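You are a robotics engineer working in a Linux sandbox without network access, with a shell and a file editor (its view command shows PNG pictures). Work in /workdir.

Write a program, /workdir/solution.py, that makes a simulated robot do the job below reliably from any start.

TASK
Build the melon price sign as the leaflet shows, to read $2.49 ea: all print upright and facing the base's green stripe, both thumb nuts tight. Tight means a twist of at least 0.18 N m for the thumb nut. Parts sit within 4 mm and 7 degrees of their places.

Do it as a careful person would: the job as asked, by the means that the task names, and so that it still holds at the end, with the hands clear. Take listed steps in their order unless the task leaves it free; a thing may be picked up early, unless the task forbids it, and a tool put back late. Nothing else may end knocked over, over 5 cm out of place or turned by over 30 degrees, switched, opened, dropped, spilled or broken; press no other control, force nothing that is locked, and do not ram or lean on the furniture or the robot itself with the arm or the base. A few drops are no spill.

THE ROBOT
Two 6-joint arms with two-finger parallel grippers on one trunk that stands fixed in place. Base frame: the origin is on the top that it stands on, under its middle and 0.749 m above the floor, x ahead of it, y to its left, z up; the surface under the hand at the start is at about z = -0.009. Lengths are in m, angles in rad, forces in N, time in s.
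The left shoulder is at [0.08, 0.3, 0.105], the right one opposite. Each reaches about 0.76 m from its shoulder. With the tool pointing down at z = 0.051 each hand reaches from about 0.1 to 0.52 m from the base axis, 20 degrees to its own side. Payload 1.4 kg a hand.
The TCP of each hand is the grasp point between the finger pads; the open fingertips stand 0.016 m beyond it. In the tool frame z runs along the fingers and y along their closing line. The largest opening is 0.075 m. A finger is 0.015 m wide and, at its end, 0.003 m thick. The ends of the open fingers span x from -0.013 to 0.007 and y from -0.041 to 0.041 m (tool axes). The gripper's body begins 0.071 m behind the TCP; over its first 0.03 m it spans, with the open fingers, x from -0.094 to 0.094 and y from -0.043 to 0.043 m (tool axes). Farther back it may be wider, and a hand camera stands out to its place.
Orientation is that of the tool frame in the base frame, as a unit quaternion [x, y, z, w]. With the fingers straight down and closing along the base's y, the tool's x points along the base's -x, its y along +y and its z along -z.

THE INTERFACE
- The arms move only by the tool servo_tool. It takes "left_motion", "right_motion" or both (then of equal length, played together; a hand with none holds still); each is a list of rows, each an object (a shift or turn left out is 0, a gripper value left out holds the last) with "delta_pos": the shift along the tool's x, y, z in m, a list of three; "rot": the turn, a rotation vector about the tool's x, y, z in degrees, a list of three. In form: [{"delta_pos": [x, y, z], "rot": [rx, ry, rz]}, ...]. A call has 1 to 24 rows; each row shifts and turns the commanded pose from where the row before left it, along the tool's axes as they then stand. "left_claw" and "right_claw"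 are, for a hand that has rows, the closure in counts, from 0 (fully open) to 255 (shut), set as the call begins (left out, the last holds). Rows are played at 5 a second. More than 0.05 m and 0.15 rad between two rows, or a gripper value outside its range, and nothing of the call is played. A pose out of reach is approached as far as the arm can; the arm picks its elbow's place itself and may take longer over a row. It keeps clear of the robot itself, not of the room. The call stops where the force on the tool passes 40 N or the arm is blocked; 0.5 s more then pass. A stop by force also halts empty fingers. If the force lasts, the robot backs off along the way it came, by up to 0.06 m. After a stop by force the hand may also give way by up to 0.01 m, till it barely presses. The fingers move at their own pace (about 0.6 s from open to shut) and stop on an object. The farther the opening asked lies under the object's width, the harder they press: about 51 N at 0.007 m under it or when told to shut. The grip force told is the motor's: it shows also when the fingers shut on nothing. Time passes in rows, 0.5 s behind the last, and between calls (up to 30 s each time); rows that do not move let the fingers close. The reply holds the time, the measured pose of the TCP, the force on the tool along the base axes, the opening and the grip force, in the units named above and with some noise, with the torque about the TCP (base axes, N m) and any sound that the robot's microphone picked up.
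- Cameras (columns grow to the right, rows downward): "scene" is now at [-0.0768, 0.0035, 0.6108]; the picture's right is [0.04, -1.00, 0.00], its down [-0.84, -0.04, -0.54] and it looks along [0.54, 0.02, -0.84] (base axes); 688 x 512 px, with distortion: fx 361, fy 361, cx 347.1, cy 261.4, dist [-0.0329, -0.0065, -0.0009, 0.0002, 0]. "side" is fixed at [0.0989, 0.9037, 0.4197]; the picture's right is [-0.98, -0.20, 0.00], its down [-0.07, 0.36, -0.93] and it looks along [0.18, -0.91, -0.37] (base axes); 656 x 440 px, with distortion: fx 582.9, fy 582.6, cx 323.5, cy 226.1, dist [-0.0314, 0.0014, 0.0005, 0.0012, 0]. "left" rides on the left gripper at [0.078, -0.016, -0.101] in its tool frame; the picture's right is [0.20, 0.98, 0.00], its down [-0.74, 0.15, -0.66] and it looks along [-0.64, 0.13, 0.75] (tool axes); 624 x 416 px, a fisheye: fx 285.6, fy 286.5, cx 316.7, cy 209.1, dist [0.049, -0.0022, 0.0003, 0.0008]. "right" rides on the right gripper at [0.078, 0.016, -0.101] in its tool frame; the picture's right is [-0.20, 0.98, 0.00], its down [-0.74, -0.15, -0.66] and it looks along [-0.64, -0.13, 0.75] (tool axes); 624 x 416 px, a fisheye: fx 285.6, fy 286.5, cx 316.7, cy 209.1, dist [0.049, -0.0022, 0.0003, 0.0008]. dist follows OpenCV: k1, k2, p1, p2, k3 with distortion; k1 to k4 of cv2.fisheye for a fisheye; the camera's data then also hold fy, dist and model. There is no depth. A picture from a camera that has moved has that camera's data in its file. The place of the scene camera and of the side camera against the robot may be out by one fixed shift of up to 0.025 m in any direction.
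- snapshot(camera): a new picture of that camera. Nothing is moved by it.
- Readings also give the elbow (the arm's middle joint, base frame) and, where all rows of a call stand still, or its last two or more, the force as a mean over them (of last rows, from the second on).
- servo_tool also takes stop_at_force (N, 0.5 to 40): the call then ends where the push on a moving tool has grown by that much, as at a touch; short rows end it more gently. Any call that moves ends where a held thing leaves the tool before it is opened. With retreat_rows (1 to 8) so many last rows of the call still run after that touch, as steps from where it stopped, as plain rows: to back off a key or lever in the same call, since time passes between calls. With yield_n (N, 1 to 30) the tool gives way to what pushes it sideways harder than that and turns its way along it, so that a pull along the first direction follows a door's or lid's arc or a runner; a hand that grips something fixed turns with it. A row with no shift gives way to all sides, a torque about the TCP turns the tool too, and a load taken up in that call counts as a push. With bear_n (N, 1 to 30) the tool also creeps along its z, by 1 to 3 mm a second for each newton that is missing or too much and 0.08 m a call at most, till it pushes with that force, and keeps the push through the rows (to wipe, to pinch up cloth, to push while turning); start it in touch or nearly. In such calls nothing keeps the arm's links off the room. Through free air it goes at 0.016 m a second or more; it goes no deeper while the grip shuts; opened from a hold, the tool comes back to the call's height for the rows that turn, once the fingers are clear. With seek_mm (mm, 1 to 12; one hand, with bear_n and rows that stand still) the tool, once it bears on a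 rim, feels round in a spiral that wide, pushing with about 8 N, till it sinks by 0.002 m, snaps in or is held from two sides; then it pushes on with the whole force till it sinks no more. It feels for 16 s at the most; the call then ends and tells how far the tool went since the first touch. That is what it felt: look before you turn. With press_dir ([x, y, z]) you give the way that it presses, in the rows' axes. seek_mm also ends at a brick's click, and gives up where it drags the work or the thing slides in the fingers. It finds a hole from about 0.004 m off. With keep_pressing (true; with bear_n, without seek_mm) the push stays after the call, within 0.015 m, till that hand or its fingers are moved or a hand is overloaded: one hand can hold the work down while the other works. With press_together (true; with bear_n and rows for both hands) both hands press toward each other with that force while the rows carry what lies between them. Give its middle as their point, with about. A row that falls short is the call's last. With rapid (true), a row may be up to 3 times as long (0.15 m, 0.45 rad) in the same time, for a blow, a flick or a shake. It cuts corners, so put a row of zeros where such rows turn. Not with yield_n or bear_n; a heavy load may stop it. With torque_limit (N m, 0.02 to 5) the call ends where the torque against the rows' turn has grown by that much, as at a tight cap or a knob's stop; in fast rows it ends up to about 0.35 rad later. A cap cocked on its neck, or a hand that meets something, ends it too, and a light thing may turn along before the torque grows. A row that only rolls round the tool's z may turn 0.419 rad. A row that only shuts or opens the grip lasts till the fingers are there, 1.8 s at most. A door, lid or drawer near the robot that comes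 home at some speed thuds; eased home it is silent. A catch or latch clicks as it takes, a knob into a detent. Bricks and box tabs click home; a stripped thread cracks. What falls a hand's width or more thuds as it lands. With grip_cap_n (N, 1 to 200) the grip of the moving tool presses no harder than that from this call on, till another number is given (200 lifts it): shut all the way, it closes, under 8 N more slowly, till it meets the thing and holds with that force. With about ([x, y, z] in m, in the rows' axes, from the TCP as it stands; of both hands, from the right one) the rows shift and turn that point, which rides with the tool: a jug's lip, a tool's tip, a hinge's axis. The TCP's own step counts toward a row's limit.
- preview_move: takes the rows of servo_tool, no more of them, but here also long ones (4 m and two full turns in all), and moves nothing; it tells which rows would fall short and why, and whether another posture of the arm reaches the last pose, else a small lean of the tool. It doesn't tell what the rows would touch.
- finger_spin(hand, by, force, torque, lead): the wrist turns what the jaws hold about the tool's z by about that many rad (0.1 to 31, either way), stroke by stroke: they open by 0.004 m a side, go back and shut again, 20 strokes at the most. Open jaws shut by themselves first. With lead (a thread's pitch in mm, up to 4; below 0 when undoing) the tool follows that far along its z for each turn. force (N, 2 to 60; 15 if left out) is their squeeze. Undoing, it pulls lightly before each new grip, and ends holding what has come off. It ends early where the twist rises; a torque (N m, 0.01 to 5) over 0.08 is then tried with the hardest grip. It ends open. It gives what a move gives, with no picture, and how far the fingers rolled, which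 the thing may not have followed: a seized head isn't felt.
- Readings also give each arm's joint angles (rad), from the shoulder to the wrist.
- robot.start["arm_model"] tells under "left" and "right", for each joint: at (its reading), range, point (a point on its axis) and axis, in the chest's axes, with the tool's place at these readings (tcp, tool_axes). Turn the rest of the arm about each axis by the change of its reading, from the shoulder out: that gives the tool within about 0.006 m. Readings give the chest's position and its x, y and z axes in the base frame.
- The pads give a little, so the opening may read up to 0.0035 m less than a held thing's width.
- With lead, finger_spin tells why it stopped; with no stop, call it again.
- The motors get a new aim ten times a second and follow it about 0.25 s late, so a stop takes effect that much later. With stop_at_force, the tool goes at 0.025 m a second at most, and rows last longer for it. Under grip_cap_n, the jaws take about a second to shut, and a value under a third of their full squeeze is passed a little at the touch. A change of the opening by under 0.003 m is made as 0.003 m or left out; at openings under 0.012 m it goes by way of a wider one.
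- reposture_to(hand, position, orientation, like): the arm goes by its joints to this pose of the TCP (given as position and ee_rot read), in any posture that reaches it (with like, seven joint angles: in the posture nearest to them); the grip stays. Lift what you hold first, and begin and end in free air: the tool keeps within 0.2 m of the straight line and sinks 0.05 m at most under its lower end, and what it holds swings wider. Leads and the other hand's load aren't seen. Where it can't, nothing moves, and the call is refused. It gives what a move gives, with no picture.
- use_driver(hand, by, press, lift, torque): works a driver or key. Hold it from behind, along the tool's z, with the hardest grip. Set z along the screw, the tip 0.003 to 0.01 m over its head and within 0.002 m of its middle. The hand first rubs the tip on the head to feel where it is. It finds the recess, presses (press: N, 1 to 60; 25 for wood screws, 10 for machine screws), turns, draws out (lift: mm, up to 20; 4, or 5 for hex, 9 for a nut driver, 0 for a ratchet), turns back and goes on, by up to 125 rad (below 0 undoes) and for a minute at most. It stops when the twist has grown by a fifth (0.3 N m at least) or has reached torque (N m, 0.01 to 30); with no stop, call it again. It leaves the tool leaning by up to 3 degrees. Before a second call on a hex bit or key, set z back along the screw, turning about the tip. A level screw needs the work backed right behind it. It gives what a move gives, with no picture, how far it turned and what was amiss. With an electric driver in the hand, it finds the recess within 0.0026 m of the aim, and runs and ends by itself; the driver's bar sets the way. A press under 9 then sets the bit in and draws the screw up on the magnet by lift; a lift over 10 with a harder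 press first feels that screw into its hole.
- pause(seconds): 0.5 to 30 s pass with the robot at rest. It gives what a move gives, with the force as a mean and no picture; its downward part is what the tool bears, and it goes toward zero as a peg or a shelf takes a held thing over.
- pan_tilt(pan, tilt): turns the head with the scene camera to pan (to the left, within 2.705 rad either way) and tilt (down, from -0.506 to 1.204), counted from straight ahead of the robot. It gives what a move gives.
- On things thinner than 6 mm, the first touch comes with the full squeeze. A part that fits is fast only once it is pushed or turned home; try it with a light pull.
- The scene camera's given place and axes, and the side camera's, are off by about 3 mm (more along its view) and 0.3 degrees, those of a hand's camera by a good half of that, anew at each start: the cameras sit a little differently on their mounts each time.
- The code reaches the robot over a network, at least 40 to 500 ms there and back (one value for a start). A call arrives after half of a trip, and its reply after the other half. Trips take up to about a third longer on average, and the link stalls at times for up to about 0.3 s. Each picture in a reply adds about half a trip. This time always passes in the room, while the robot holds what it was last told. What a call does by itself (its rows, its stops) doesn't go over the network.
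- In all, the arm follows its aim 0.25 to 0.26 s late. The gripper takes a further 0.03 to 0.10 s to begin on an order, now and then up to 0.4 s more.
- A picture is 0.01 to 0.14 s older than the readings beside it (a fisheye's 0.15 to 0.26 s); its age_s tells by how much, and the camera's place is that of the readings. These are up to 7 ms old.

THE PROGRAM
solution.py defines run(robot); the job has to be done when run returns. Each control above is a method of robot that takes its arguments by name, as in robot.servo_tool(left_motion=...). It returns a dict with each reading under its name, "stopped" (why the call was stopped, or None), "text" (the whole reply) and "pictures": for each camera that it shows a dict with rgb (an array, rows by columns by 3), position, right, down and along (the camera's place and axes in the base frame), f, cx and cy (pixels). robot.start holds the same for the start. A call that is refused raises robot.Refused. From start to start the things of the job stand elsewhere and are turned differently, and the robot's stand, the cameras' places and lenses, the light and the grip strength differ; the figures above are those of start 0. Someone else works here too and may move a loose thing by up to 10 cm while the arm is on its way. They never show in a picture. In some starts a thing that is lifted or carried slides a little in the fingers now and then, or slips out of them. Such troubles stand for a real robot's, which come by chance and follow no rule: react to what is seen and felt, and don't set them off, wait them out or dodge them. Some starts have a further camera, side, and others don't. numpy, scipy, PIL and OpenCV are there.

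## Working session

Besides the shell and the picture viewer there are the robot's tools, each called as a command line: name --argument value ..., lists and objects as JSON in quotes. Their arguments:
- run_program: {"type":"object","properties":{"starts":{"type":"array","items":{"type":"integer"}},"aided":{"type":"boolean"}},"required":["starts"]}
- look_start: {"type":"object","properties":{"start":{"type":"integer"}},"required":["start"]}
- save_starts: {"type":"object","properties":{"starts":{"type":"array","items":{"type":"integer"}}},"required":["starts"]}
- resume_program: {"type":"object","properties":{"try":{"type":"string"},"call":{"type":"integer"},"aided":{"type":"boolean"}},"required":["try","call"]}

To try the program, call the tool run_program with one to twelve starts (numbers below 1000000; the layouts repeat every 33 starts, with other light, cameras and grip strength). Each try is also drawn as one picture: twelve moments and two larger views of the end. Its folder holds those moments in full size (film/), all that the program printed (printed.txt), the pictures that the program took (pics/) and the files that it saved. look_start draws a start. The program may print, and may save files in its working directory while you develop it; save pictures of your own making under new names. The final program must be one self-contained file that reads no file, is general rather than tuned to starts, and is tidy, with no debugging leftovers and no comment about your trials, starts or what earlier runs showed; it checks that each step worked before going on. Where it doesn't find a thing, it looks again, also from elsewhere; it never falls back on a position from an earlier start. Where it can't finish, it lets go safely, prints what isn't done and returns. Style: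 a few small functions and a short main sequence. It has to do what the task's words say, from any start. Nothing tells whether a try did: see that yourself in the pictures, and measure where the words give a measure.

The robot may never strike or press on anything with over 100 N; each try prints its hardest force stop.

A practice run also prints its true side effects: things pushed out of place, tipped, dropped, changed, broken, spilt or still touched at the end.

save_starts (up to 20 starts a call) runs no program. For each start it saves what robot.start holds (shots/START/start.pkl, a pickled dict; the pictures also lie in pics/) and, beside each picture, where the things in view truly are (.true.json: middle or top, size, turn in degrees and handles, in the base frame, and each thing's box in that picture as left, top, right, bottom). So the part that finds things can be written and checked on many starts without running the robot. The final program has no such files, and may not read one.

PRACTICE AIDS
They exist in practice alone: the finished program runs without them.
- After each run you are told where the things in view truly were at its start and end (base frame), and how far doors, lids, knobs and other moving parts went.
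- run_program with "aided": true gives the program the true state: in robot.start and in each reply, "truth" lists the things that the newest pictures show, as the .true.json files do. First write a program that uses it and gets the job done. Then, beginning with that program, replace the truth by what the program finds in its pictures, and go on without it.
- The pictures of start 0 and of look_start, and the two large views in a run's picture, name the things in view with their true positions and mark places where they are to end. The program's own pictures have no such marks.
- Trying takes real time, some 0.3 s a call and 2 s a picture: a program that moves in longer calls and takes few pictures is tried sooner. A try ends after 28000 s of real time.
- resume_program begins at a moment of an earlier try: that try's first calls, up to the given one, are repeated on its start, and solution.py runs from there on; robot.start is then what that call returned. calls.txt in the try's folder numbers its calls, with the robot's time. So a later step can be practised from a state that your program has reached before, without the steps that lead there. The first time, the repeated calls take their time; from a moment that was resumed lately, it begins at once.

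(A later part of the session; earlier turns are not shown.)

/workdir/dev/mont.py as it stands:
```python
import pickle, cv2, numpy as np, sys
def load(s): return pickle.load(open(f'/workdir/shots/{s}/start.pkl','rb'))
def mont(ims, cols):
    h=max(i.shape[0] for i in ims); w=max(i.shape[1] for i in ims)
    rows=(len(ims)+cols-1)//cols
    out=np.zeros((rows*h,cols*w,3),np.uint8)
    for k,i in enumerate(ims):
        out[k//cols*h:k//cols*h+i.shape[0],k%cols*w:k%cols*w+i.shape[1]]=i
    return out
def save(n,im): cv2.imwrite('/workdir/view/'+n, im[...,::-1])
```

View /workdir/view/a.png

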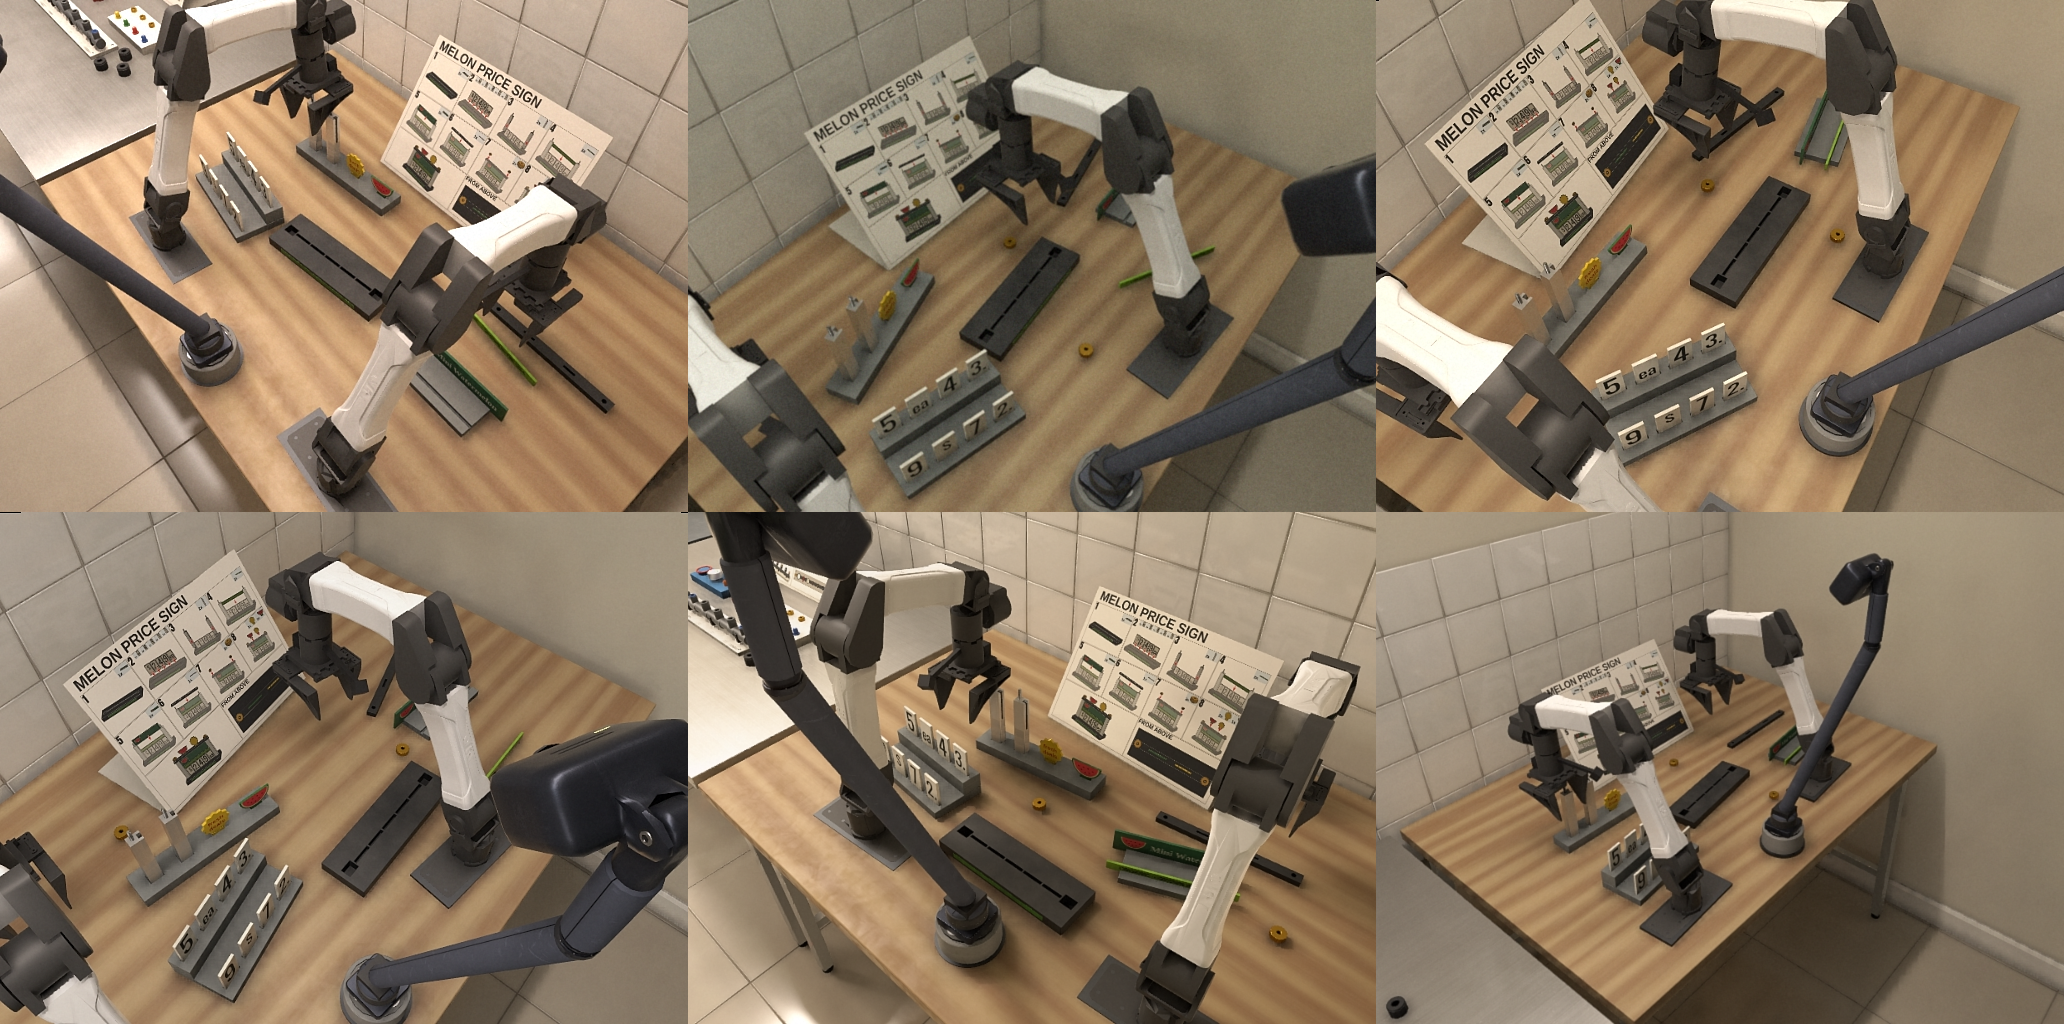

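View /workdir/view/b.png

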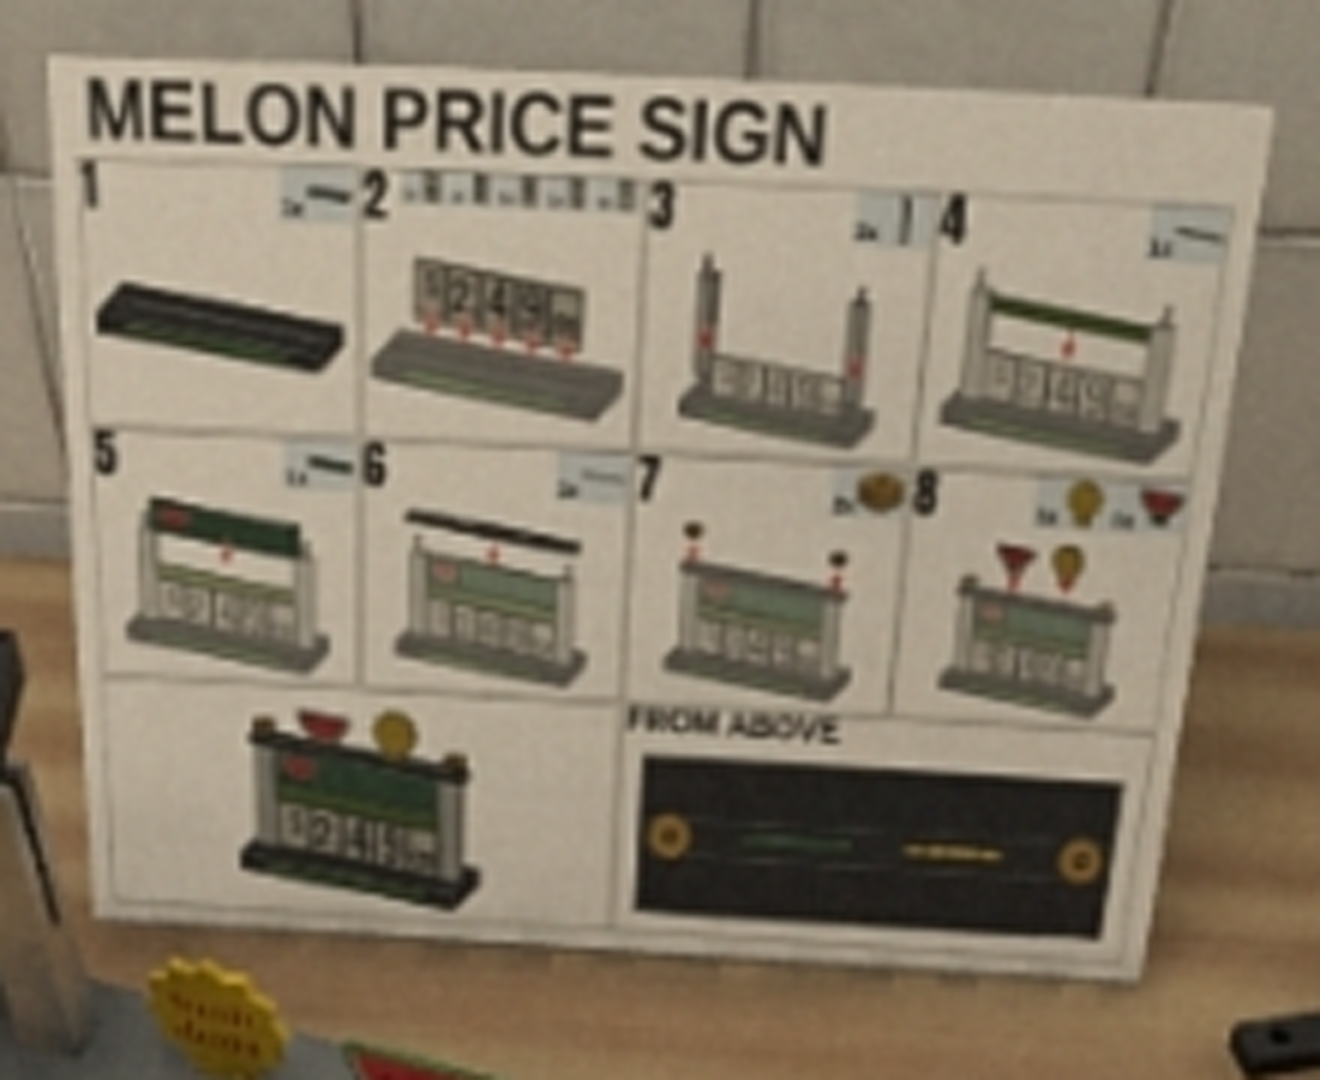

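```bash
cd /workdir; cat >> dev/mont.py <<'E'
import json,glob
def truth(s):
    out=[]
    for f in sorted(glob.glob(f'/workdir/shots/{s}/pics/*.true.json')):
        for t in json.load(open(f))['things']:
            if not any(o['name']==t['name'] and np.allclose(o['centre'],t['centre'],atol=2e-3) for o in out): out.append(t)
    return out
E
python3 -c "
import sys; sys.path.insert(0,'dev')
from mont import *
for s in range(40):
    d=load(s); p=d['pictures']
    print(s, list(p), p['scene']['position'], p['scene']['f'], d.get('head pan, tilt'), p['side']['position'] if 'side' in p else None, d['left_position'], d['right_position'], p['left']['f'], p['left']['rgb'].shape)
"
python3 -c "
import sys; sys.path.insert(0,'dev')
from mont import *
for s in range(34):
    T=truth(s)
    def g(n): return ' '.join('(%d,%d,%d|%d%s)'%(t['centre'][0]*1000,t['centre'][1]*1000,t['centre'][2]*1000,t['yaw'],'T%d'%t['tilt'] if t['tilt'] else '') for t in T if t['name']==n)
    print(s,'base',g('sign base'),'two',g('two tile'),'post',g('grooved post'),'strip',g('origin strip'),'panel',g('name panel'),'bar',g('cross bar'),'nut',g('thumb nut'))
print(set(t['name'] for s in range(40) for t in truth(s)))
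"
```

```text
0 ['scene', 'right', 'left', 'side'] [-0.0768  0.0035  0.6108] 361.0 [0.042, 0.998] [0.0989 0.9037 0.4197] [0.396, 0.2954, 0.1153] [0.3939, -0.2954, 0.1215] 285.6 (416, 624, 3)
1 ['scene', 'right', 'left', 'side'] [-0.0913 -0.5381  0.9215] 585.3 None [0.2208 0.8957 0.3805] [0.3985, 0.295, 0.151] [0.3965, -0.2949, 0.1186] 285.6 (416, 624, 3)
2 ['scene', 'right', 'left', 'side'] [-0.1322  0.3324  0.9089] 603.6 None [-0.6491  1.236   0.5066] [0.398, 0.2954, 0.1119] [0.3977, -0.2953, 0.118] 285.6 (416, 624, 3)
3 ['scene', 'right', 'left', 'side'] [-0.0329  0.3678  0.9013] 635.3 None [-0.3798  0.4966  0.4231] [0.3965, 0.2946, 0.1268] [0.3992, -0.2956, 0.1273] 285.6 (416, 624, 3)
4 ['scene', 'right', 'left', 'side'] [-0.1528  0.2383  0.9533] 614.7 None [-0.5699  0.7691  0.5654] [0.3975, 0.2952, 0.1032] [0.3972, -0.2949, 0.1186] 285.6 (416, 624, 3)
5 ['scene', 'right', 'left', 'side'] [-0.335  -0.3909  0.8018] 594.9 None [0.6139 1.1806 0.4004] [0.3049, 0.2955, 0.1264] [0.396, -0.2956, 0.1191] 285.6 (416, 624, 3)
6 ['scene', 'right', 'left', 'side'] [-0.5849  1.1127  1.0459] 669.4 None [-0.553   2.5471  0.6087] [0.3976, 0.295, 0.1123] [0.3966, -0.2951, 0.1186] 285.6 (416, 624, 3)
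7 ['scene', 'right', 'left', 'side'] [-0.1498  0.9507  0.8501] 669.4 None [ 0.0929 -0.1761  1.056 ] [0.3963, 0.2957, 0.121] [0.3977, -0.2954, 0.1267] 285.6 (416, 624, 3)
8 ['scene', 'right', 'left', 'side'] [-0.0189  0.3441  0.8957] 622.2 None [0.3175 0.7059 0.4683] [0.3983, 0.2944, 0.1122] [0.3968, -0.2955, 0.1187] 285.6 (416, 624, 3)
9 ['scene', 'right', 'left', 'side'] [0.0897 0.3593 0.9978] 546.7 None [-0.2884  0.5987  0.383 ] [0.3959, 0.2949, 0.1124] [0.3973, -0.2953, 0.1184] 285.6 (416, 624, 3)
10 ['scene', 'right', 'left', 'side'] [ 0.6716 -0.5021  0.817 ] 509.5 None [0.0602 0.6974 0.3131] [0.3934, 0.295, 0.1126] [0.3964, -0.2958, 0.1188] 285.6 (416, 624, 3)
11 ['scene', 'right', 'left', 'side'] [-0.3207  0.5708  1.2127] 669.4 None [-0.4479  0.4885  0.6026] [0.397, 0.2951, 0.1128] [0.398, -0.2956, 0.1185] 285.6 (416, 624, 3)
12 ['scene', 'right', 'left', 'side'] [ 0.647  -0.553   0.9744] 449.6 None [-0.2918  0.6016  0.4783] [0.3967, 0.295, 0.113] [0.3978, -0.2948, 0.1188] 285.6 (416, 624, 3)
13 ['scene', 'right', 'left', 'side'] [-0.3034  0.2561  0.6291] 653.0 None [-1.05    0.5662  0.6424] [0.3972, 0.2953, 0.1139] [0.395, -0.2954, 0.1203] 285.6 (416, 624, 3)
14 ['scene', 'right', 'left', 'side'] [0.092  0.4281 0.9802] 543.2 None [-0.7094  1.1861  0.7311] [0.3958, 0.2958, 0.1129] [0.3977, -0.2951, 0.1188] 285.6 (416, 624, 3)
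15 ['scene', 'right', 'left', 'side'] [0.369  1.4028 1.0188] 669.4 None [-0.0754 -0.3416  1.409 ] [0.3973, 0.2999, 0.1063] [0.3982, -0.2949, 0.1223] 285.6 (416, 624, 3)
16 ['scene', 'right', 'left', 'side'] [-0.3216  0.4457  0.7578] 608.5 None [-0.5917  1.2959  0.6387] [0.3966, 0.2945, 0.117] [0.3947, -0.2961, 0.1235] 285.6 (416, 624, 3)
17 ['scene', 'right', 'left', 'side'] [ 0.5737 -0.6011  0.9336] 417.7 None [0.111  0.0905 1.0856] [0.3955, 0.2948, 0.1128] [0.3968, -0.2956, 0.119] 285.6 (416, 624, 3)
18 ['scene', 'right', 'left', 'side'] [-0.0578  0.5189  0.7965] 612.8 None [-0.0324 -0.0628  1.133 ] [0.3971, 0.2952, 0.1135] [0.397, -0.2953, 0.1187] 285.6 (416, 624, 3)
19 ['scene', 'right', 'left', 'side'] [-0.0612 -0.3238  0.918 ] 521.2 None [0.586  0.9737 0.4826] [0.1881, 0.6225, 0.1139] [0.3954, -0.295, 0.1191] 285.6 (416, 624, 3)
20 ['scene', 'right', 'left', 'side'] [ 0.6066 -0.6304  0.8392] 463.1 None [ 0.0424 -0.3667  1.0404] [0.3874, 0.2209, 0.1246] [0.3965, -0.2958, 0.1187] 285.6 (416, 624, 3)
21 ['scene', 'right', 'left', 'side'] [-0.1911  0.391   0.8927] 615.2 None [-0.6996  0.7427  0.5318] [0.3955, 0.2955, 0.1075] [0.399, -0.2952, 0.1186] 285.6 (416, 624, 3)
22 ['scene', 'right', 'left', 'side'] [-0.1356 -0.4744  0.8091] 649.2 None [0.6279 0.7773 0.3416] [0.3054, 0.2953, 0.1192] [0.3962, -0.2946, 0.1186] 285.6 (416, 624, 3)
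23 ['scene', 'right', 'left', 'side'] [0.3552 0.8856 0.7462] 544.9 None [0.0984 0.3561 1.0631] [0.188, 0.6295, 0.1131] [0.3946, -0.2959, 0.1235] 285.6 (416, 624, 3)
24 ['scene', 'right', 'left', 'side'] [0.6104 0.8548 0.7383] 566.0 None [-0.7298  2.1094  0.585 ] [0.1902, 0.6281, 0.1169] [0.3961, -0.2955, 0.1186] 285.6 (416, 624, 3)
25 ['scene', 'right', 'left', 'side'] [-0.1282 -0.2152  0.9277] 467.1 None [0.5104 0.9964 0.4662] [0.1877, 0.6282, 0.1177] [0.3958, -0.2952, 0.1186] 285.6 (416, 624, 3)
26 ['scene', 'right', 'left', 'side'] [-0.0778 -0.4534  0.9056] 617.0 None [-0.1622  1.1146  0.6087] [0.3982, 0.2943, 0.1259] [0.3986, -0.2948, 0.1187] 285.6 (416, 624, 3)
27 ['scene', 'right', 'left', 'side'] [-0.0195  0.3828  0.9296] 669.4 None [0.2049 0.747  0.4513] [0.3955, 0.2954, 0.1128] [0.3967, -0.2952, 0.1186] 285.6 (416, 624, 3)
28 ['scene', 'right', 'left', 'side'] [0.6078 1.107  1.0491] 669.4 None [-0.0629 -0.071   1.0896] [0.188, 0.6283, 0.1094] [0.3965, -0.2952, 0.1182] 285.6 (416, 624, 3)
29 ['scene', 'right', 'left', 'side'] [0.5086 1.0496 1.4964] 669.4 None [0.0069 0.062  1.0785] [0.3965, 0.2945, 0.1078] [0.3978, -0.2954, 0.1304] 285.6 (416, 624, 3)
30 ['scene', 'right', 'left', 'side'] [-0.1706 -0.6127  0.9083] 577.9 None [-1.0839  2.2459  0.8101] [0.3955, 0.2947, 0.1132] [0.397, -0.2949, 0.1187] 285.6 (416, 624, 3)
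31 ['scene', 'right', 'left', 'side'] [0.0222 1.4456 0.981 ] 669.4 None [-0.178   1.1786  0.3492] [0.3931, 0.2948, 0.1151] [0.3959, -0.295, 0.1191] 285.6 (416, 624, 3)
32 ['scene', 'right', 'left', 'side'] [-0.3269 -0.7274  0.7986] 596.9 None [-0.3514  0.5099  0.5553] [0.3975, 0.2947, 0.1184] [0.3965, -0.2953, 0.1183] 285.6 (416, 624, 3)
33 ['scene', 'right', 'left', 'side'] [-0.2662 -0.5395  0.8194] 669.4 None [-0.2142  0.7664  0.477 ] [0.396, 0.2956, 0.1152] [0.3938, -0.2955, 0.1218] 285.6 (416, 624, 3)
34 ['scene', 'right', 'left', 'side'] [-0.2175  0.9459  0.8875] 669.4 None [-0.8639  1.0644  0.8298] [0.3987, 0.2949, 0.1508] [0.396, -0.2949, 0.1185] 285.6 (416, 624, 3)
35 ['scene', 'right', 'left', 'side'] [-0.2082  0.4145  0.7895] 669.4 None [0.1097 0.7586 0.3492] [0.398, 0.295, 0.1164] [0.3976, -0.2952, 0.1181] 285.6 (416, 624, 3)
36 ['scene', 'right', 'left', 'side'] [-0.2676  0.2848  0.832 ] 669.4 None [-0.4326  0.843   0.6073] [0.3963, 0.2946, 0.1268] [0.3993, -0.2957, 0.1273] 285.6 (416, 624, 3)
37 ['scene', 'right', 'left', 'side'] [-0.3331  0.3928  0.688 ] 669.4 None [-0.8231  0.55    0.3863] [0.3976, 0.2951, 0.1032] [0.3973, -0.2946, 0.1187] 285.6 (416, 624, 3)
38 ['scene', 'right', 'left', 'side'] [-0.1576 -0.3764  0.9207] 576.7 None [-0.6196  1.4162  0.5227] [0.3055, 0.2952, 0.1265] [0.3958, -0.2956, 0.1191] 285.6 (416, 624, 3)
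39 ['scene', 'right', 'left', 'side'] [-0.0486  0.8209  1.0364] 669.4 None [-0.4961  0.9154  0.5468] [0.3973, 0.2949, 0.1125] [0.3972, -0.2951, 0.1186] 285.6 (416, 624, 3)
0 base (295,-9,3|85) two (206,236,31|-103) post (497,311,79|-106) (480,253,79|-106) strip (418,-369,0|-92) panel (343,-301,18|-81) bar (540,-326,-3|104) nut (161,-209,-2|-155) (399,-43,-2|59)
1 base (289,38,11|-80) two (190,232,39|-95) post (452,333,87|-83) (459,273,87|-83) strip (427,-266,8|-94) panel (321,-280,27|-86) bar (483,-349,5|92) nut (192,-226,7|-101) (416,-89,7|27)
2 base (339,-183,8|-81) two (195,18,36|-101) post (435,137,84|-70) (456,81,84|-70) strip (174,-426,5|-113) panel (373,-544,23|-81) bar (486,-550,2|-72) nut (449,-266,3|-50) (175,-169,3|71)
3 base (276,-220,7|91) two (146,51,35|-120) post (446,143,83|-89) (447,83,83|-89) strip (267,-547,12|-78) panel (315,-536,22|-78) bar (454,-468,1|-100) nut (152,-308,2|-6) (413,-283,2|-146)
4 base (192,-231,6|98) two (225,-13,34|-71) post (393,127,82|-92) (391,67,82|-92) strip (137,-466,3|97) panel (349,-516,22|-86) bar (458,-521,0|116) nut (513,120,2|76) (292,-376,2|-11)
5 base (137,21,10|-93) two (172,241,38|-100) post (381,257,86|-87) (384,197,86|-87) strip (272,-203,15|-72) panel (319,-188,26|-72) bar (407,-244,4|-88) nut (289,82,6|-76) (285,-383,6|121)
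6 base (257,-52,5|93) two (166,168,33|-88) post (418,285,81|-96) (412,226,81|-96) strip (166,-395,10|-88) panel (216,-394,20|-88) bar (341,-417,-1|86) nut (427,-116,0|128) (114,-147,0|-100)
7 base (348,0,6|-178) two (315,193,34|-70) post (508,362,82|-105) (493,304,82|-105) strip (367,-218,3|74) panel (281,-278,22|-97) bar (441,-317,0|95) nut (361,111,2|-156) (115,-173,2|-136)
8 base (257,-149,5|-87) two (219,57,33|-91) post (384,150,81|-89) (385,90,81|-89) strip (230,-484,10|-127) panel (270,-514,20|-127) bar (406,-380,-1|-87) nut (375,-147,0|75) (118,-124,0|-83)
9 base (206,-204,10|-87) two (235,3,38|-66) post (410,73,86|-86) (414,13,86|-86) strip (75,-568,7|-79) panel (301,-529,26|-89) bar (522,-565,4|21) nut (399,-357,6|2) (328,-219,6|86)
10 base (253,-91,5|67) two (249,114,33|-76) post (422,218,81|-88) (424,158,81|-88) strip (220,-258,2|-1) panel (298,-392,20|-74) bar (422,-246,-1|-79) nut (565,-269,0|-105) (442,-68,0|-59)
11 base (303,-214,4|8) two (133,61,32|-129) post (487,108,80|-92) (486,48,80|-92) strip (174,-415,1|-94) panel (337,-424,19|-54) bar (500,-586,-2|107) nut (88,-472,-1|95) (466,-322,-1|162)
12 base (291,-228,7|97) two (161,-29,35|-81) post (351,207,83|-77) (364,148,83|-77) strip (156,-477,4|-127) panel (336,-538,22|-91) bar (421,-517,1|83) nut (166,-319,2|46) (161,-250,2|97)
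13 base (415,-235,11|-143) two (225,-156,39|-45) post (175,168,87|-39) (221,130,87|-39) strip (351,-510,8|-29) panel (528,-408,26|-65) bar (610,-389,5|-53) nut (710,-317,6|8) (289,-210,6|20)
14 base (213,-231,8|74) two (197,1,36|-70) post (419,146,84|-89) (420,86,84|-89) strip (461,-357,5|101) panel (245,-514,24|-87) bar (477,-616,2|123) nut (402,-360,4|94) (506,-38,4|21)
15 base (304,-96,2|-79) two (200,147,30|-95) post (365,288,78|-82) (374,228,78|-82) strip (626,-345,-1|82) panel (380,-395,18|-74) bar (167,-214,-4|-88) nut (247,72,-2|-156) (128,18,-2|86)
16 base (279,-222,7|-87) two (148,-15,35|-69) post (381,171,83|-82) (390,112,83|-82) strip (219,-525,12|-113) panel (265,-544,22|-113) bar (433,-637,1|-98) nut (190,-362,2|-127) (154,-217,2|132)
17 base (252,-51,3|85) two (220,154,31|-95) post (463,272,79|-98) (454,213,79|-98) strip (281,-249,0|171) panel (239,-422,19|-120) bar (509,-421,-3|-171) nut (373,-86,-1|53) (336,-321,-1|-52)
18 base (251,-229,7|60) two (204,-6,35|-63) post (500,56,83|-111) (478,0,83|-111) strip (407,-627,4|79) panel (175,-548,23|-102) bar (305,-557,1|-111) nut (419,-299,3|38) (437,-393,3|-65)
19 base (283,163,12|-84) two (169,409,40|-110) post (442,495,88|-81) (451,435,88|-81) strip (108,8,9|-92) panel (351,-157,27|-85) bar (496,-86,6|-88) nut (378,184,7|-98) (178,218,7|-6)
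20 base (293,-47,5|-104) two (232,194,33|-77) post (445,318,81|-88) (447,258,81|-88) strip (449,-247,2|104) panel (259,-404,21|-108) bar (364,-410,-1|-95) nut (158,43,1|-63) (149,-102,1|-176)
21 base (286,-206,8|-92) two (195,4,36|-65) post (477,106,84|-89) (477,46,84|-89) strip (129,-489,13|-113) panel (175,-509,23|-113) bar (417,-536,2|53) nut (397,-170,3|-38) (186,-179,3|-166)
22 base (373,30,10|-178) two (193,183,38|-100) post (409,339,86|-79) (421,281,86|-79) strip (517,-212,7|90) panel (279,-251,25|-111) bar (381,-225,4|99) nut (309,-107,5|-157) (250,-104,5|-33)
23 base (199,191,6|-87) two (283,397,34|-98) post (506,399,82|-102) (494,341,82|-102) strip (136,-147,3|115) panel (333,-98,21|-91) bar (407,-92,0|-93) nut (138,1,1|22) (466,-45,1|-31)
24 base (274,124,7|89) two (192,389,35|-115) post (440,553,83|-98) (432,493,83|-98) strip (132,-15,4|-87) panel (274,-183,22|-91) bar (389,-171,1|-83) nut (481,-160,2|-138) (372,111,2|-103)
25 base (341,212,11|-175) two (197,372,39|-90) post (449,533,87|-119) (420,480,87|-119) strip (123,-100,16|-68) panel (169,-82,27|-68) bar (327,-72,5|-107) nut (541,-111,7|-99) (149,68,7|-34)
26 base (308,0,7|-90) two (199,249,35|-104) post (469,302,83|-90) (468,242,83|-90) strip (509,-227,4|76) panel (308,-289,23|-80) bar (426,-292,1|-87) nut (101,41,3|7) (160,49,3|-133)
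27 base (232,-215,3|86) two (223,17,31|-68) post (448,98,79|-83) (456,39,79|-83) strip (61,-528,0|91) panel (270,-509,19|-97) bar (363,-596,-3|-88) nut (379,-178,-1|42) (351,-69,-1|-17)
28 base (394,98,5|-36) two (209,419,33|-120) post (463,493,81|-78) (476,434,81|-78) strip (115,-75,2|-79) panel (315,-192,20|-92) bar (477,-199,-1|-85) nut (162,151,0|172) (289,308,0|140)
29 base (263,-46,3|87) two (274,165,31|-76) post (495,372,79|-108) (476,315,79|-108) strip (145,-258,0|-99) panel (299,-330,18|-97) bar (506,-347,-3|-147) nut (406,-9,-2|93) (503,64,-2|96)
30 base (265,-100,10|-109) two (211,117,38|-105) post (414,292,86|-91) (413,231,86|-90T1) strip (490,-194,7|-94) panel (318,-447,25|-88) bar (475,-461,4|67) nut (166,-300,5|72) (469,-46,5|114)
31 base (321,78,8|-93) two (265,297,36|-96) post (459,433,84|-78) (471,374,84|-78) strip (103,-29,5|-72) panel (324,-233,24|-91) bar (431,-125,2|104) nut (130,252,4|82) (239,198,4|8)
32 base (274,-237,8|-88) two (116,-23,36|-73) post (303,181,84|-77) (317,123,84|-77) strip (308,-534,13|-87) panel (358,-531,24|-87) bar (201,-472,2|-90) nut (435,-359,4|82) (400,-209,4|-101)
33 base (295,-9,4|85) two (206,236,32|-103) post (497,311,80|-106) (480,253,80|-106) strip (418,-369,1|-92) panel (343,-301,20|-81) bar (540,-326,-2|104) nut (161,-209,0|-155) (399,-43,0|59)
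{'grooved post', 'panel holder', 'star topper', 'two tile', 'sign base', 'leaflet', 'post holder', 'name panel', 'seven tile', 'tile holder', 'four tile', 'nine tile', 'thumb nut', 'dollar tile', 'melon topper', 'cross bar', 'origin strip', 'three tile', 'each tile', 'five tile'}
```

```bash
cd /workdir; python3 -c "
import sys; sys.path.insert(0,'dev')
from mont import *
for s in (1,3,5):
  for t in truth(s): print(s,{k:v for k,v in t.items() if k!='box'})
ims=[]
for s in range(33):
    im=np.full((330,500,3),255,np.uint8)
    P=lambda x,y:(int(250-y*330),int(300-x*330))
    for y in(.3,-.3):
        cv2.circle(im,P(.06,y),15,(0,0,0),-1); cv2.circle(im,P(.06,y),int(.48*330),(200,200,200),1)
    for t in truth(s):
        c=np.array(t['centre'][:2]);a=np.radians(t['yaw']);u=np.array([np.cos(a),np.sin(a)]);v=np.array([-u[1],u[0]])
        pts=np.array([P(*(c+i*u*t['size'][0]/2+j*v*t['size'][1]/2)) for i,j in((1,1),(1,-1),(-1,-1),(-1,1))])
        col={'origin strip':(100,220,0),'name panel':(0,100,0),'thumb nut':(255,150,0),'cross bar':(0,0,255),'sign base':(0,0,0)}.get(t['name'],(128,128,128))
        cv2.polylines(im,[pts],True,col,1)
        if t['name'] in('origin strip','name panel','sign base'): cv2.line(im,P(*c),P(*(c-v*.06)),(255,0,0),1)
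    cv2.putText(im,str(s),(5,25),0,.8,(0,0,0),2); cv2.rectangle(im,(0,0),(499,329),(0,0,0))
    ims.append(im)
save('a.png',mont(ims[:16],4));save('b.png',mont(ims[16:],4))
"
```

```text
1 {'name': 'sign base', 'centre': [0.289, 0.038, 0.011], 'size': [0.274, 0.09, 0.024], 'yaw': -80.0, 'tilt': 0, 'foot_top_z': [-0.001, 0.023]}
1 {'name': 'nine tile', 'centre': [0.203, 0.394, 0.039], 'size': [0.037, 0.005, 0.068], 'yaw': -95.0, 'tilt': 0, 'foot_top_z': [0.005, 0.073]}
1 {'name': 'dollar tile', 'centre': [0.199, 0.34, 0.039], 'size': [0.037, 0.005, 0.068], 'yaw': -95.0, 'tilt': 0, 'foot_top_z': [0.005, 0.073]}
1 {'name': 'two tile', 'centre': [0.19, 0.232, 0.039], 'size': [0.037, 0.005, 0.068], 'yaw': -95.0, 'tilt': 0, 'foot_top_z': [0.005, 0.073]}
1 {'name': 'each tile', 'centre': [0.269, 0.334, 0.071], 'size': [0.037, 0.005, 0.068], 'yaw': -95.0, 'tilt': 0, 'foot_top_z': [0.037, 0.105]}
1 {'name': 'four tile', 'centre': [0.264, 0.281, 0.071], 'size': [0.037, 0.005, 0.068], 'yaw': -95.0, 'tilt': 0, 'foot_top_z': [0.037, 0.105]}
1 {'name': 'grooved post', 'centre': [0.452, 0.333, 0.087], 'size': [0.024, 0.018, 0.166], 'yaw': -83.0, 'tilt': 0, 'foot_top_z': [0.004, 0.17]}
1 {'name': 'grooved post', 'centre': [0.459, 0.273, 0.087], 'size': [0.024, 0.018, 0.166], 'yaw': -83.0, 'tilt': 0, 'foot_top_z': [0.004, 0.17]}
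1 {'name': 'origin strip', 'centre': [0.427, -0.266, 0.008], 'size': [0.22, 0.004, 0.018], 'yaw': -94.0, 'tilt': 0, 'foot_top_z': [-0.001, 0.017]}
1 {'name': 'name panel', 'centre': [0.321, -0.28, 0.027], 'size': [0.22, 0.004, 0.047], 'yaw': -86.0, 'tilt': 0, 'foot_top_z': [0.003, 0.05]}
1 {'name': 'cross bar', 'centre': [0.483, -0.349, 0.005], 'size': [0.268, 0.02, 0.012], 'yaw': 92.0, 'tilt': 0, 'foot_top_z': [-0.001, 0.011]}
1 {'name': 'melon topper', 'centre': [0.477, 0.123, 0.036], 'size': [0.064, 0.004, 0.044], 'yaw': -83.0, 'tilt': 0, 'foot_top_z': [0.014, 0.058]}
1 {'name': 'star topper', 'centre': [0.467, 0.204, 0.048], 'size': [0.056, 0.004, 0.067], 'yaw': -83.0, 'tilt': 0, 'foot_top_z': [0.014, 0.081]}
1 {'name': 'thumb nut', 'centre': [0.192, -0.226, 0.007], 'size': [0.026, 0.026, 0.015], 'yaw': -101.0, 'tilt': 0, 'foot_top_z': [-0.001, 0.014]}
1 {'name': 'thumb nut', 'centre': [0.416, -0.089, 0.007], 'size': [0.026, 0.026, 0.015], 'yaw': 27.0, 'tilt': 0, 'foot_top_z': [-0.001, 0.014]}
1 {'name': 'panel holder', 'centre': [0.296, -0.281, 0.006], 'size': [0.17, 0.09, 0.014], 'yaw': -86.0, 'tilt': 0, 'foot_top_z': [-0.001, 0.013]}
3 {'name': 'sign base', 'centre': [0.276, -0.22, 0.007], 'size': [0.274, 0.09, 0.024], 'yaw': 91.0, 'tilt': 0, 'foot_top_z': [-0.005, 0.019]}
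3 {'name': 'nine tile', 'centre': [0.227, 0.191, 0.035], 'size': [0.037, 0.005, 0.068], 'yaw': -120.0, 'tilt': 0, 'foot_top_z': [0.001, 0.069]}
3 {'name': 'dollar tile', 'centre': [0.2, 0.144, 0.035], 'size': [0.037, 0.005, 0.068], 'yaw': -120.0, 'tilt': 0, 'foot_top_z': [0.001, 0.069]}
3 {'name': 'two tile', 'centre': [0.146, 0.051, 0.035], 'size': [0.037, 0.005, 0.068], 'yaw': -120.0, 'tilt': 0, 'foot_top_z': [0.001, 0.069]}
3 {'name': 'each tile', 'centre': [0.261, 0.109, 0.067], 'size': [0.037, 0.005, 0.068], 'yaw': -120.0, 'tilt': 0, 'foot_top_z': [0.033, 0.101]}
3 {'name': 'four tile', 'centre': [0.234, 0.063, 0.067], 'size': [0.037, 0.005, 0.068], 'yaw': -120.0, 'tilt': 0, 'foot_top_z': [0.033, 0.101]}
3 {'name': 'grooved post', 'centre': [0.446, 0.143, 0.083], 'size': [0.024, 0.018, 0.166], 'yaw': -89.0, 'tilt': 0, 'foot_top_z': [0.0, 0.166]}
3 {'name': 'grooved post', 'centre': [0.447, 0.083, 0.083], 'size': [0.024, 0.018, 0.166], 'yaw': -89.0, 'tilt': 0, 'foot_top_z': [0.0, 0.166]}
3 {'name': 'origin strip', 'centre': [0.267, -0.547, 0.012], 'size': [0.22, 0.004, 0.018], 'yaw': -78.0, 'tilt': 0, 'foot_top_z': [0.003, 0.021]}
3 {'name': 'name panel', 'centre': [0.315, -0.536, 0.022], 'size': [0.22, 0.004, 0.047], 'yaw': -78.0, 'tilt': 0, 'foot_top_z': [-0.001, 0.046]}
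3 {'name': 'cross bar', 'centre': [0.454, -0.468, 0.001], 'size': [0.268, 0.02, 0.012], 'yaw': -100.0, 'tilt': 0, 'foot_top_z': [-0.005, 0.007]}
3 {'name': 'melon topper', 'centre': [0.45, -0.069, 0.032], 'size': [0.064, 0.004, 0.044], 'yaw': -89.0, 'tilt': 0, 'foot_top_z': [0.01, 0.054]}
3 {'name': 'star topper', 'centre': [0.448, 0.013, 0.043], 'size': [0.056, 0.004, 0.067], 'yaw': -89.0, 'tilt': 0, 'foot_top_z': [0.01, 0.077]}
3 {'name': 'thumb nut', 'centre': [0.152, -0.308, 0.002], 'size': [0.026, 0.026, 0.015], 'yaw': -6.0, 'tilt': 0, 'foot_top_z': [-0.005, 0.01]}
3 {'name': 'thumb nut', 'centre': [0.413, -0.283, 0.002], 'size': [0.026, 0.026, 0.015], 'yaw': -146.0, 'tilt': 0, 'foot_top_z': [-0.005, 0.01]}
3 {'name': 'five tile', 'centre': [0.288, 0.156, 0.067], 'size': [0.037, 0.005, 0.068], 'yaw': -120.0, 'tilt': 0, 'foot_top_z': [0.033, 0.101]}
5 {'name': 'sign base', 'centre': [0.137, 0.021, 0.01], 'size': [0.274, 0.09, 0.024], 'yaw': -93.0, 'tilt': 0, 'foot_top_z': [-0.002, 0.022]}
5 {'name': 'nine tile', 'centre': [0.199, 0.401, 0.038], 'size': [0.037, 0.005, 0.068], 'yaw': -100.0, 'tilt': 0, 'foot_top_z': [0.004, 0.072]}
5 {'name': 'dollar tile', 'centre': [0.19, 0.348, 0.038], 'size': [0.037, 0.005, 0.068], 'yaw': -100.0, 'tilt': 0, 'foot_top_z': [0.004, 0.072]}
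5 {'name': 'two tile', 'centre': [0.172, 0.241, 0.038], 'size': [0.037, 0.005, 0.068], 'yaw': -100.0, 'tilt': 0, 'foot_top_z': [0.004, 0.072]}
5 {'name': 'each tile', 'centre': [0.259, 0.336, 0.07], 'size': [0.037, 0.005, 0.068], 'yaw': -100.0, 'tilt': 0, 'foot_top_z': [0.036, 0.104]}
5 {'name': 'four tile', 'centre': [0.25, 0.283, 0.07], 'size': [0.037, 0.005, 0.068], 'yaw': -100.0, 'tilt': 0, 'foot_top_z': [0.036, 0.104]}
5 {'name': 'grooved post', 'centre': [0.381, 0.257, 0.086], 'size': [0.024, 0.018, 0.166], 'yaw': -87.0, 'tilt': 0, 'foot_top_z': [0.003, 0.169]}
5 {'name': 'grooved post', 'centre': [0.384, 0.197, 0.086], 'size': [0.024, 0.018, 0.166], 'yaw': -87.0, 'tilt': 0, 'foot_top_z': [0.003, 0.169]}
5 {'name': 'origin strip', 'centre': [0.272, -0.203, 0.015], 'size': [0.22, 0.004, 0.018], 'yaw': -72.0, 'tilt': 0, 'foot_top_z': [0.006, 0.024]}
5 {'name': 'name panel', 'centre': [0.319, -0.188, 0.026], 'size': [0.22, 0.004, 0.047], 'yaw': -72.0, 'tilt': 0, 'foot_top_z': [0.002, 0.049]}
5 {'name': 'cross bar', 'centre': [0.407, -0.244, 0.004], 'size': [0.268, 0.02, 0.012], 'yaw': -88.0, 'tilt': 0, 'foot_top_z': [-0.002, 0.01]}
5 {'name': 'melon topper', 'centre': [0.391, 0.046, 0.035], 'size': [0.064, 0.004, 0.044], 'yaw': -87.0, 'tilt': 0, 'foot_top_z': [0.013, 0.057]}
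5 {'name': 'star topper', 'centre': [0.388, 0.128, 0.047], 'size': [0.056, 0.004, 0.067], 'yaw': -87.0, 'tilt': 0, 'foot_top_z': [0.013, 0.08]}
5 {'name': 'thumb nut', 'centre': [0.289, 0.082, 0.006], 'size': [0.026, 0.026, 0.015], 'yaw': -76.0, 'tilt': 0, 'foot_top_z': [-0.002, 0.013]}
5 {'name': 'thumb nut', 'centre': [0.285, -0.383, 0.006], 'size': [0.026, 0.026, 0.015], 'yaw': 121.0, 'tilt': 0, 'foot_top_z': [-0.002, 0.013]}
5 {'name': 'three tile', 'centre': [0.241, 0.23, 0.07], 'size': [0.037, 0.005, 0.068], 'yaw': -100.0, 'tilt': 0, 'foot_top_z': [0.036, 0.104]}
```

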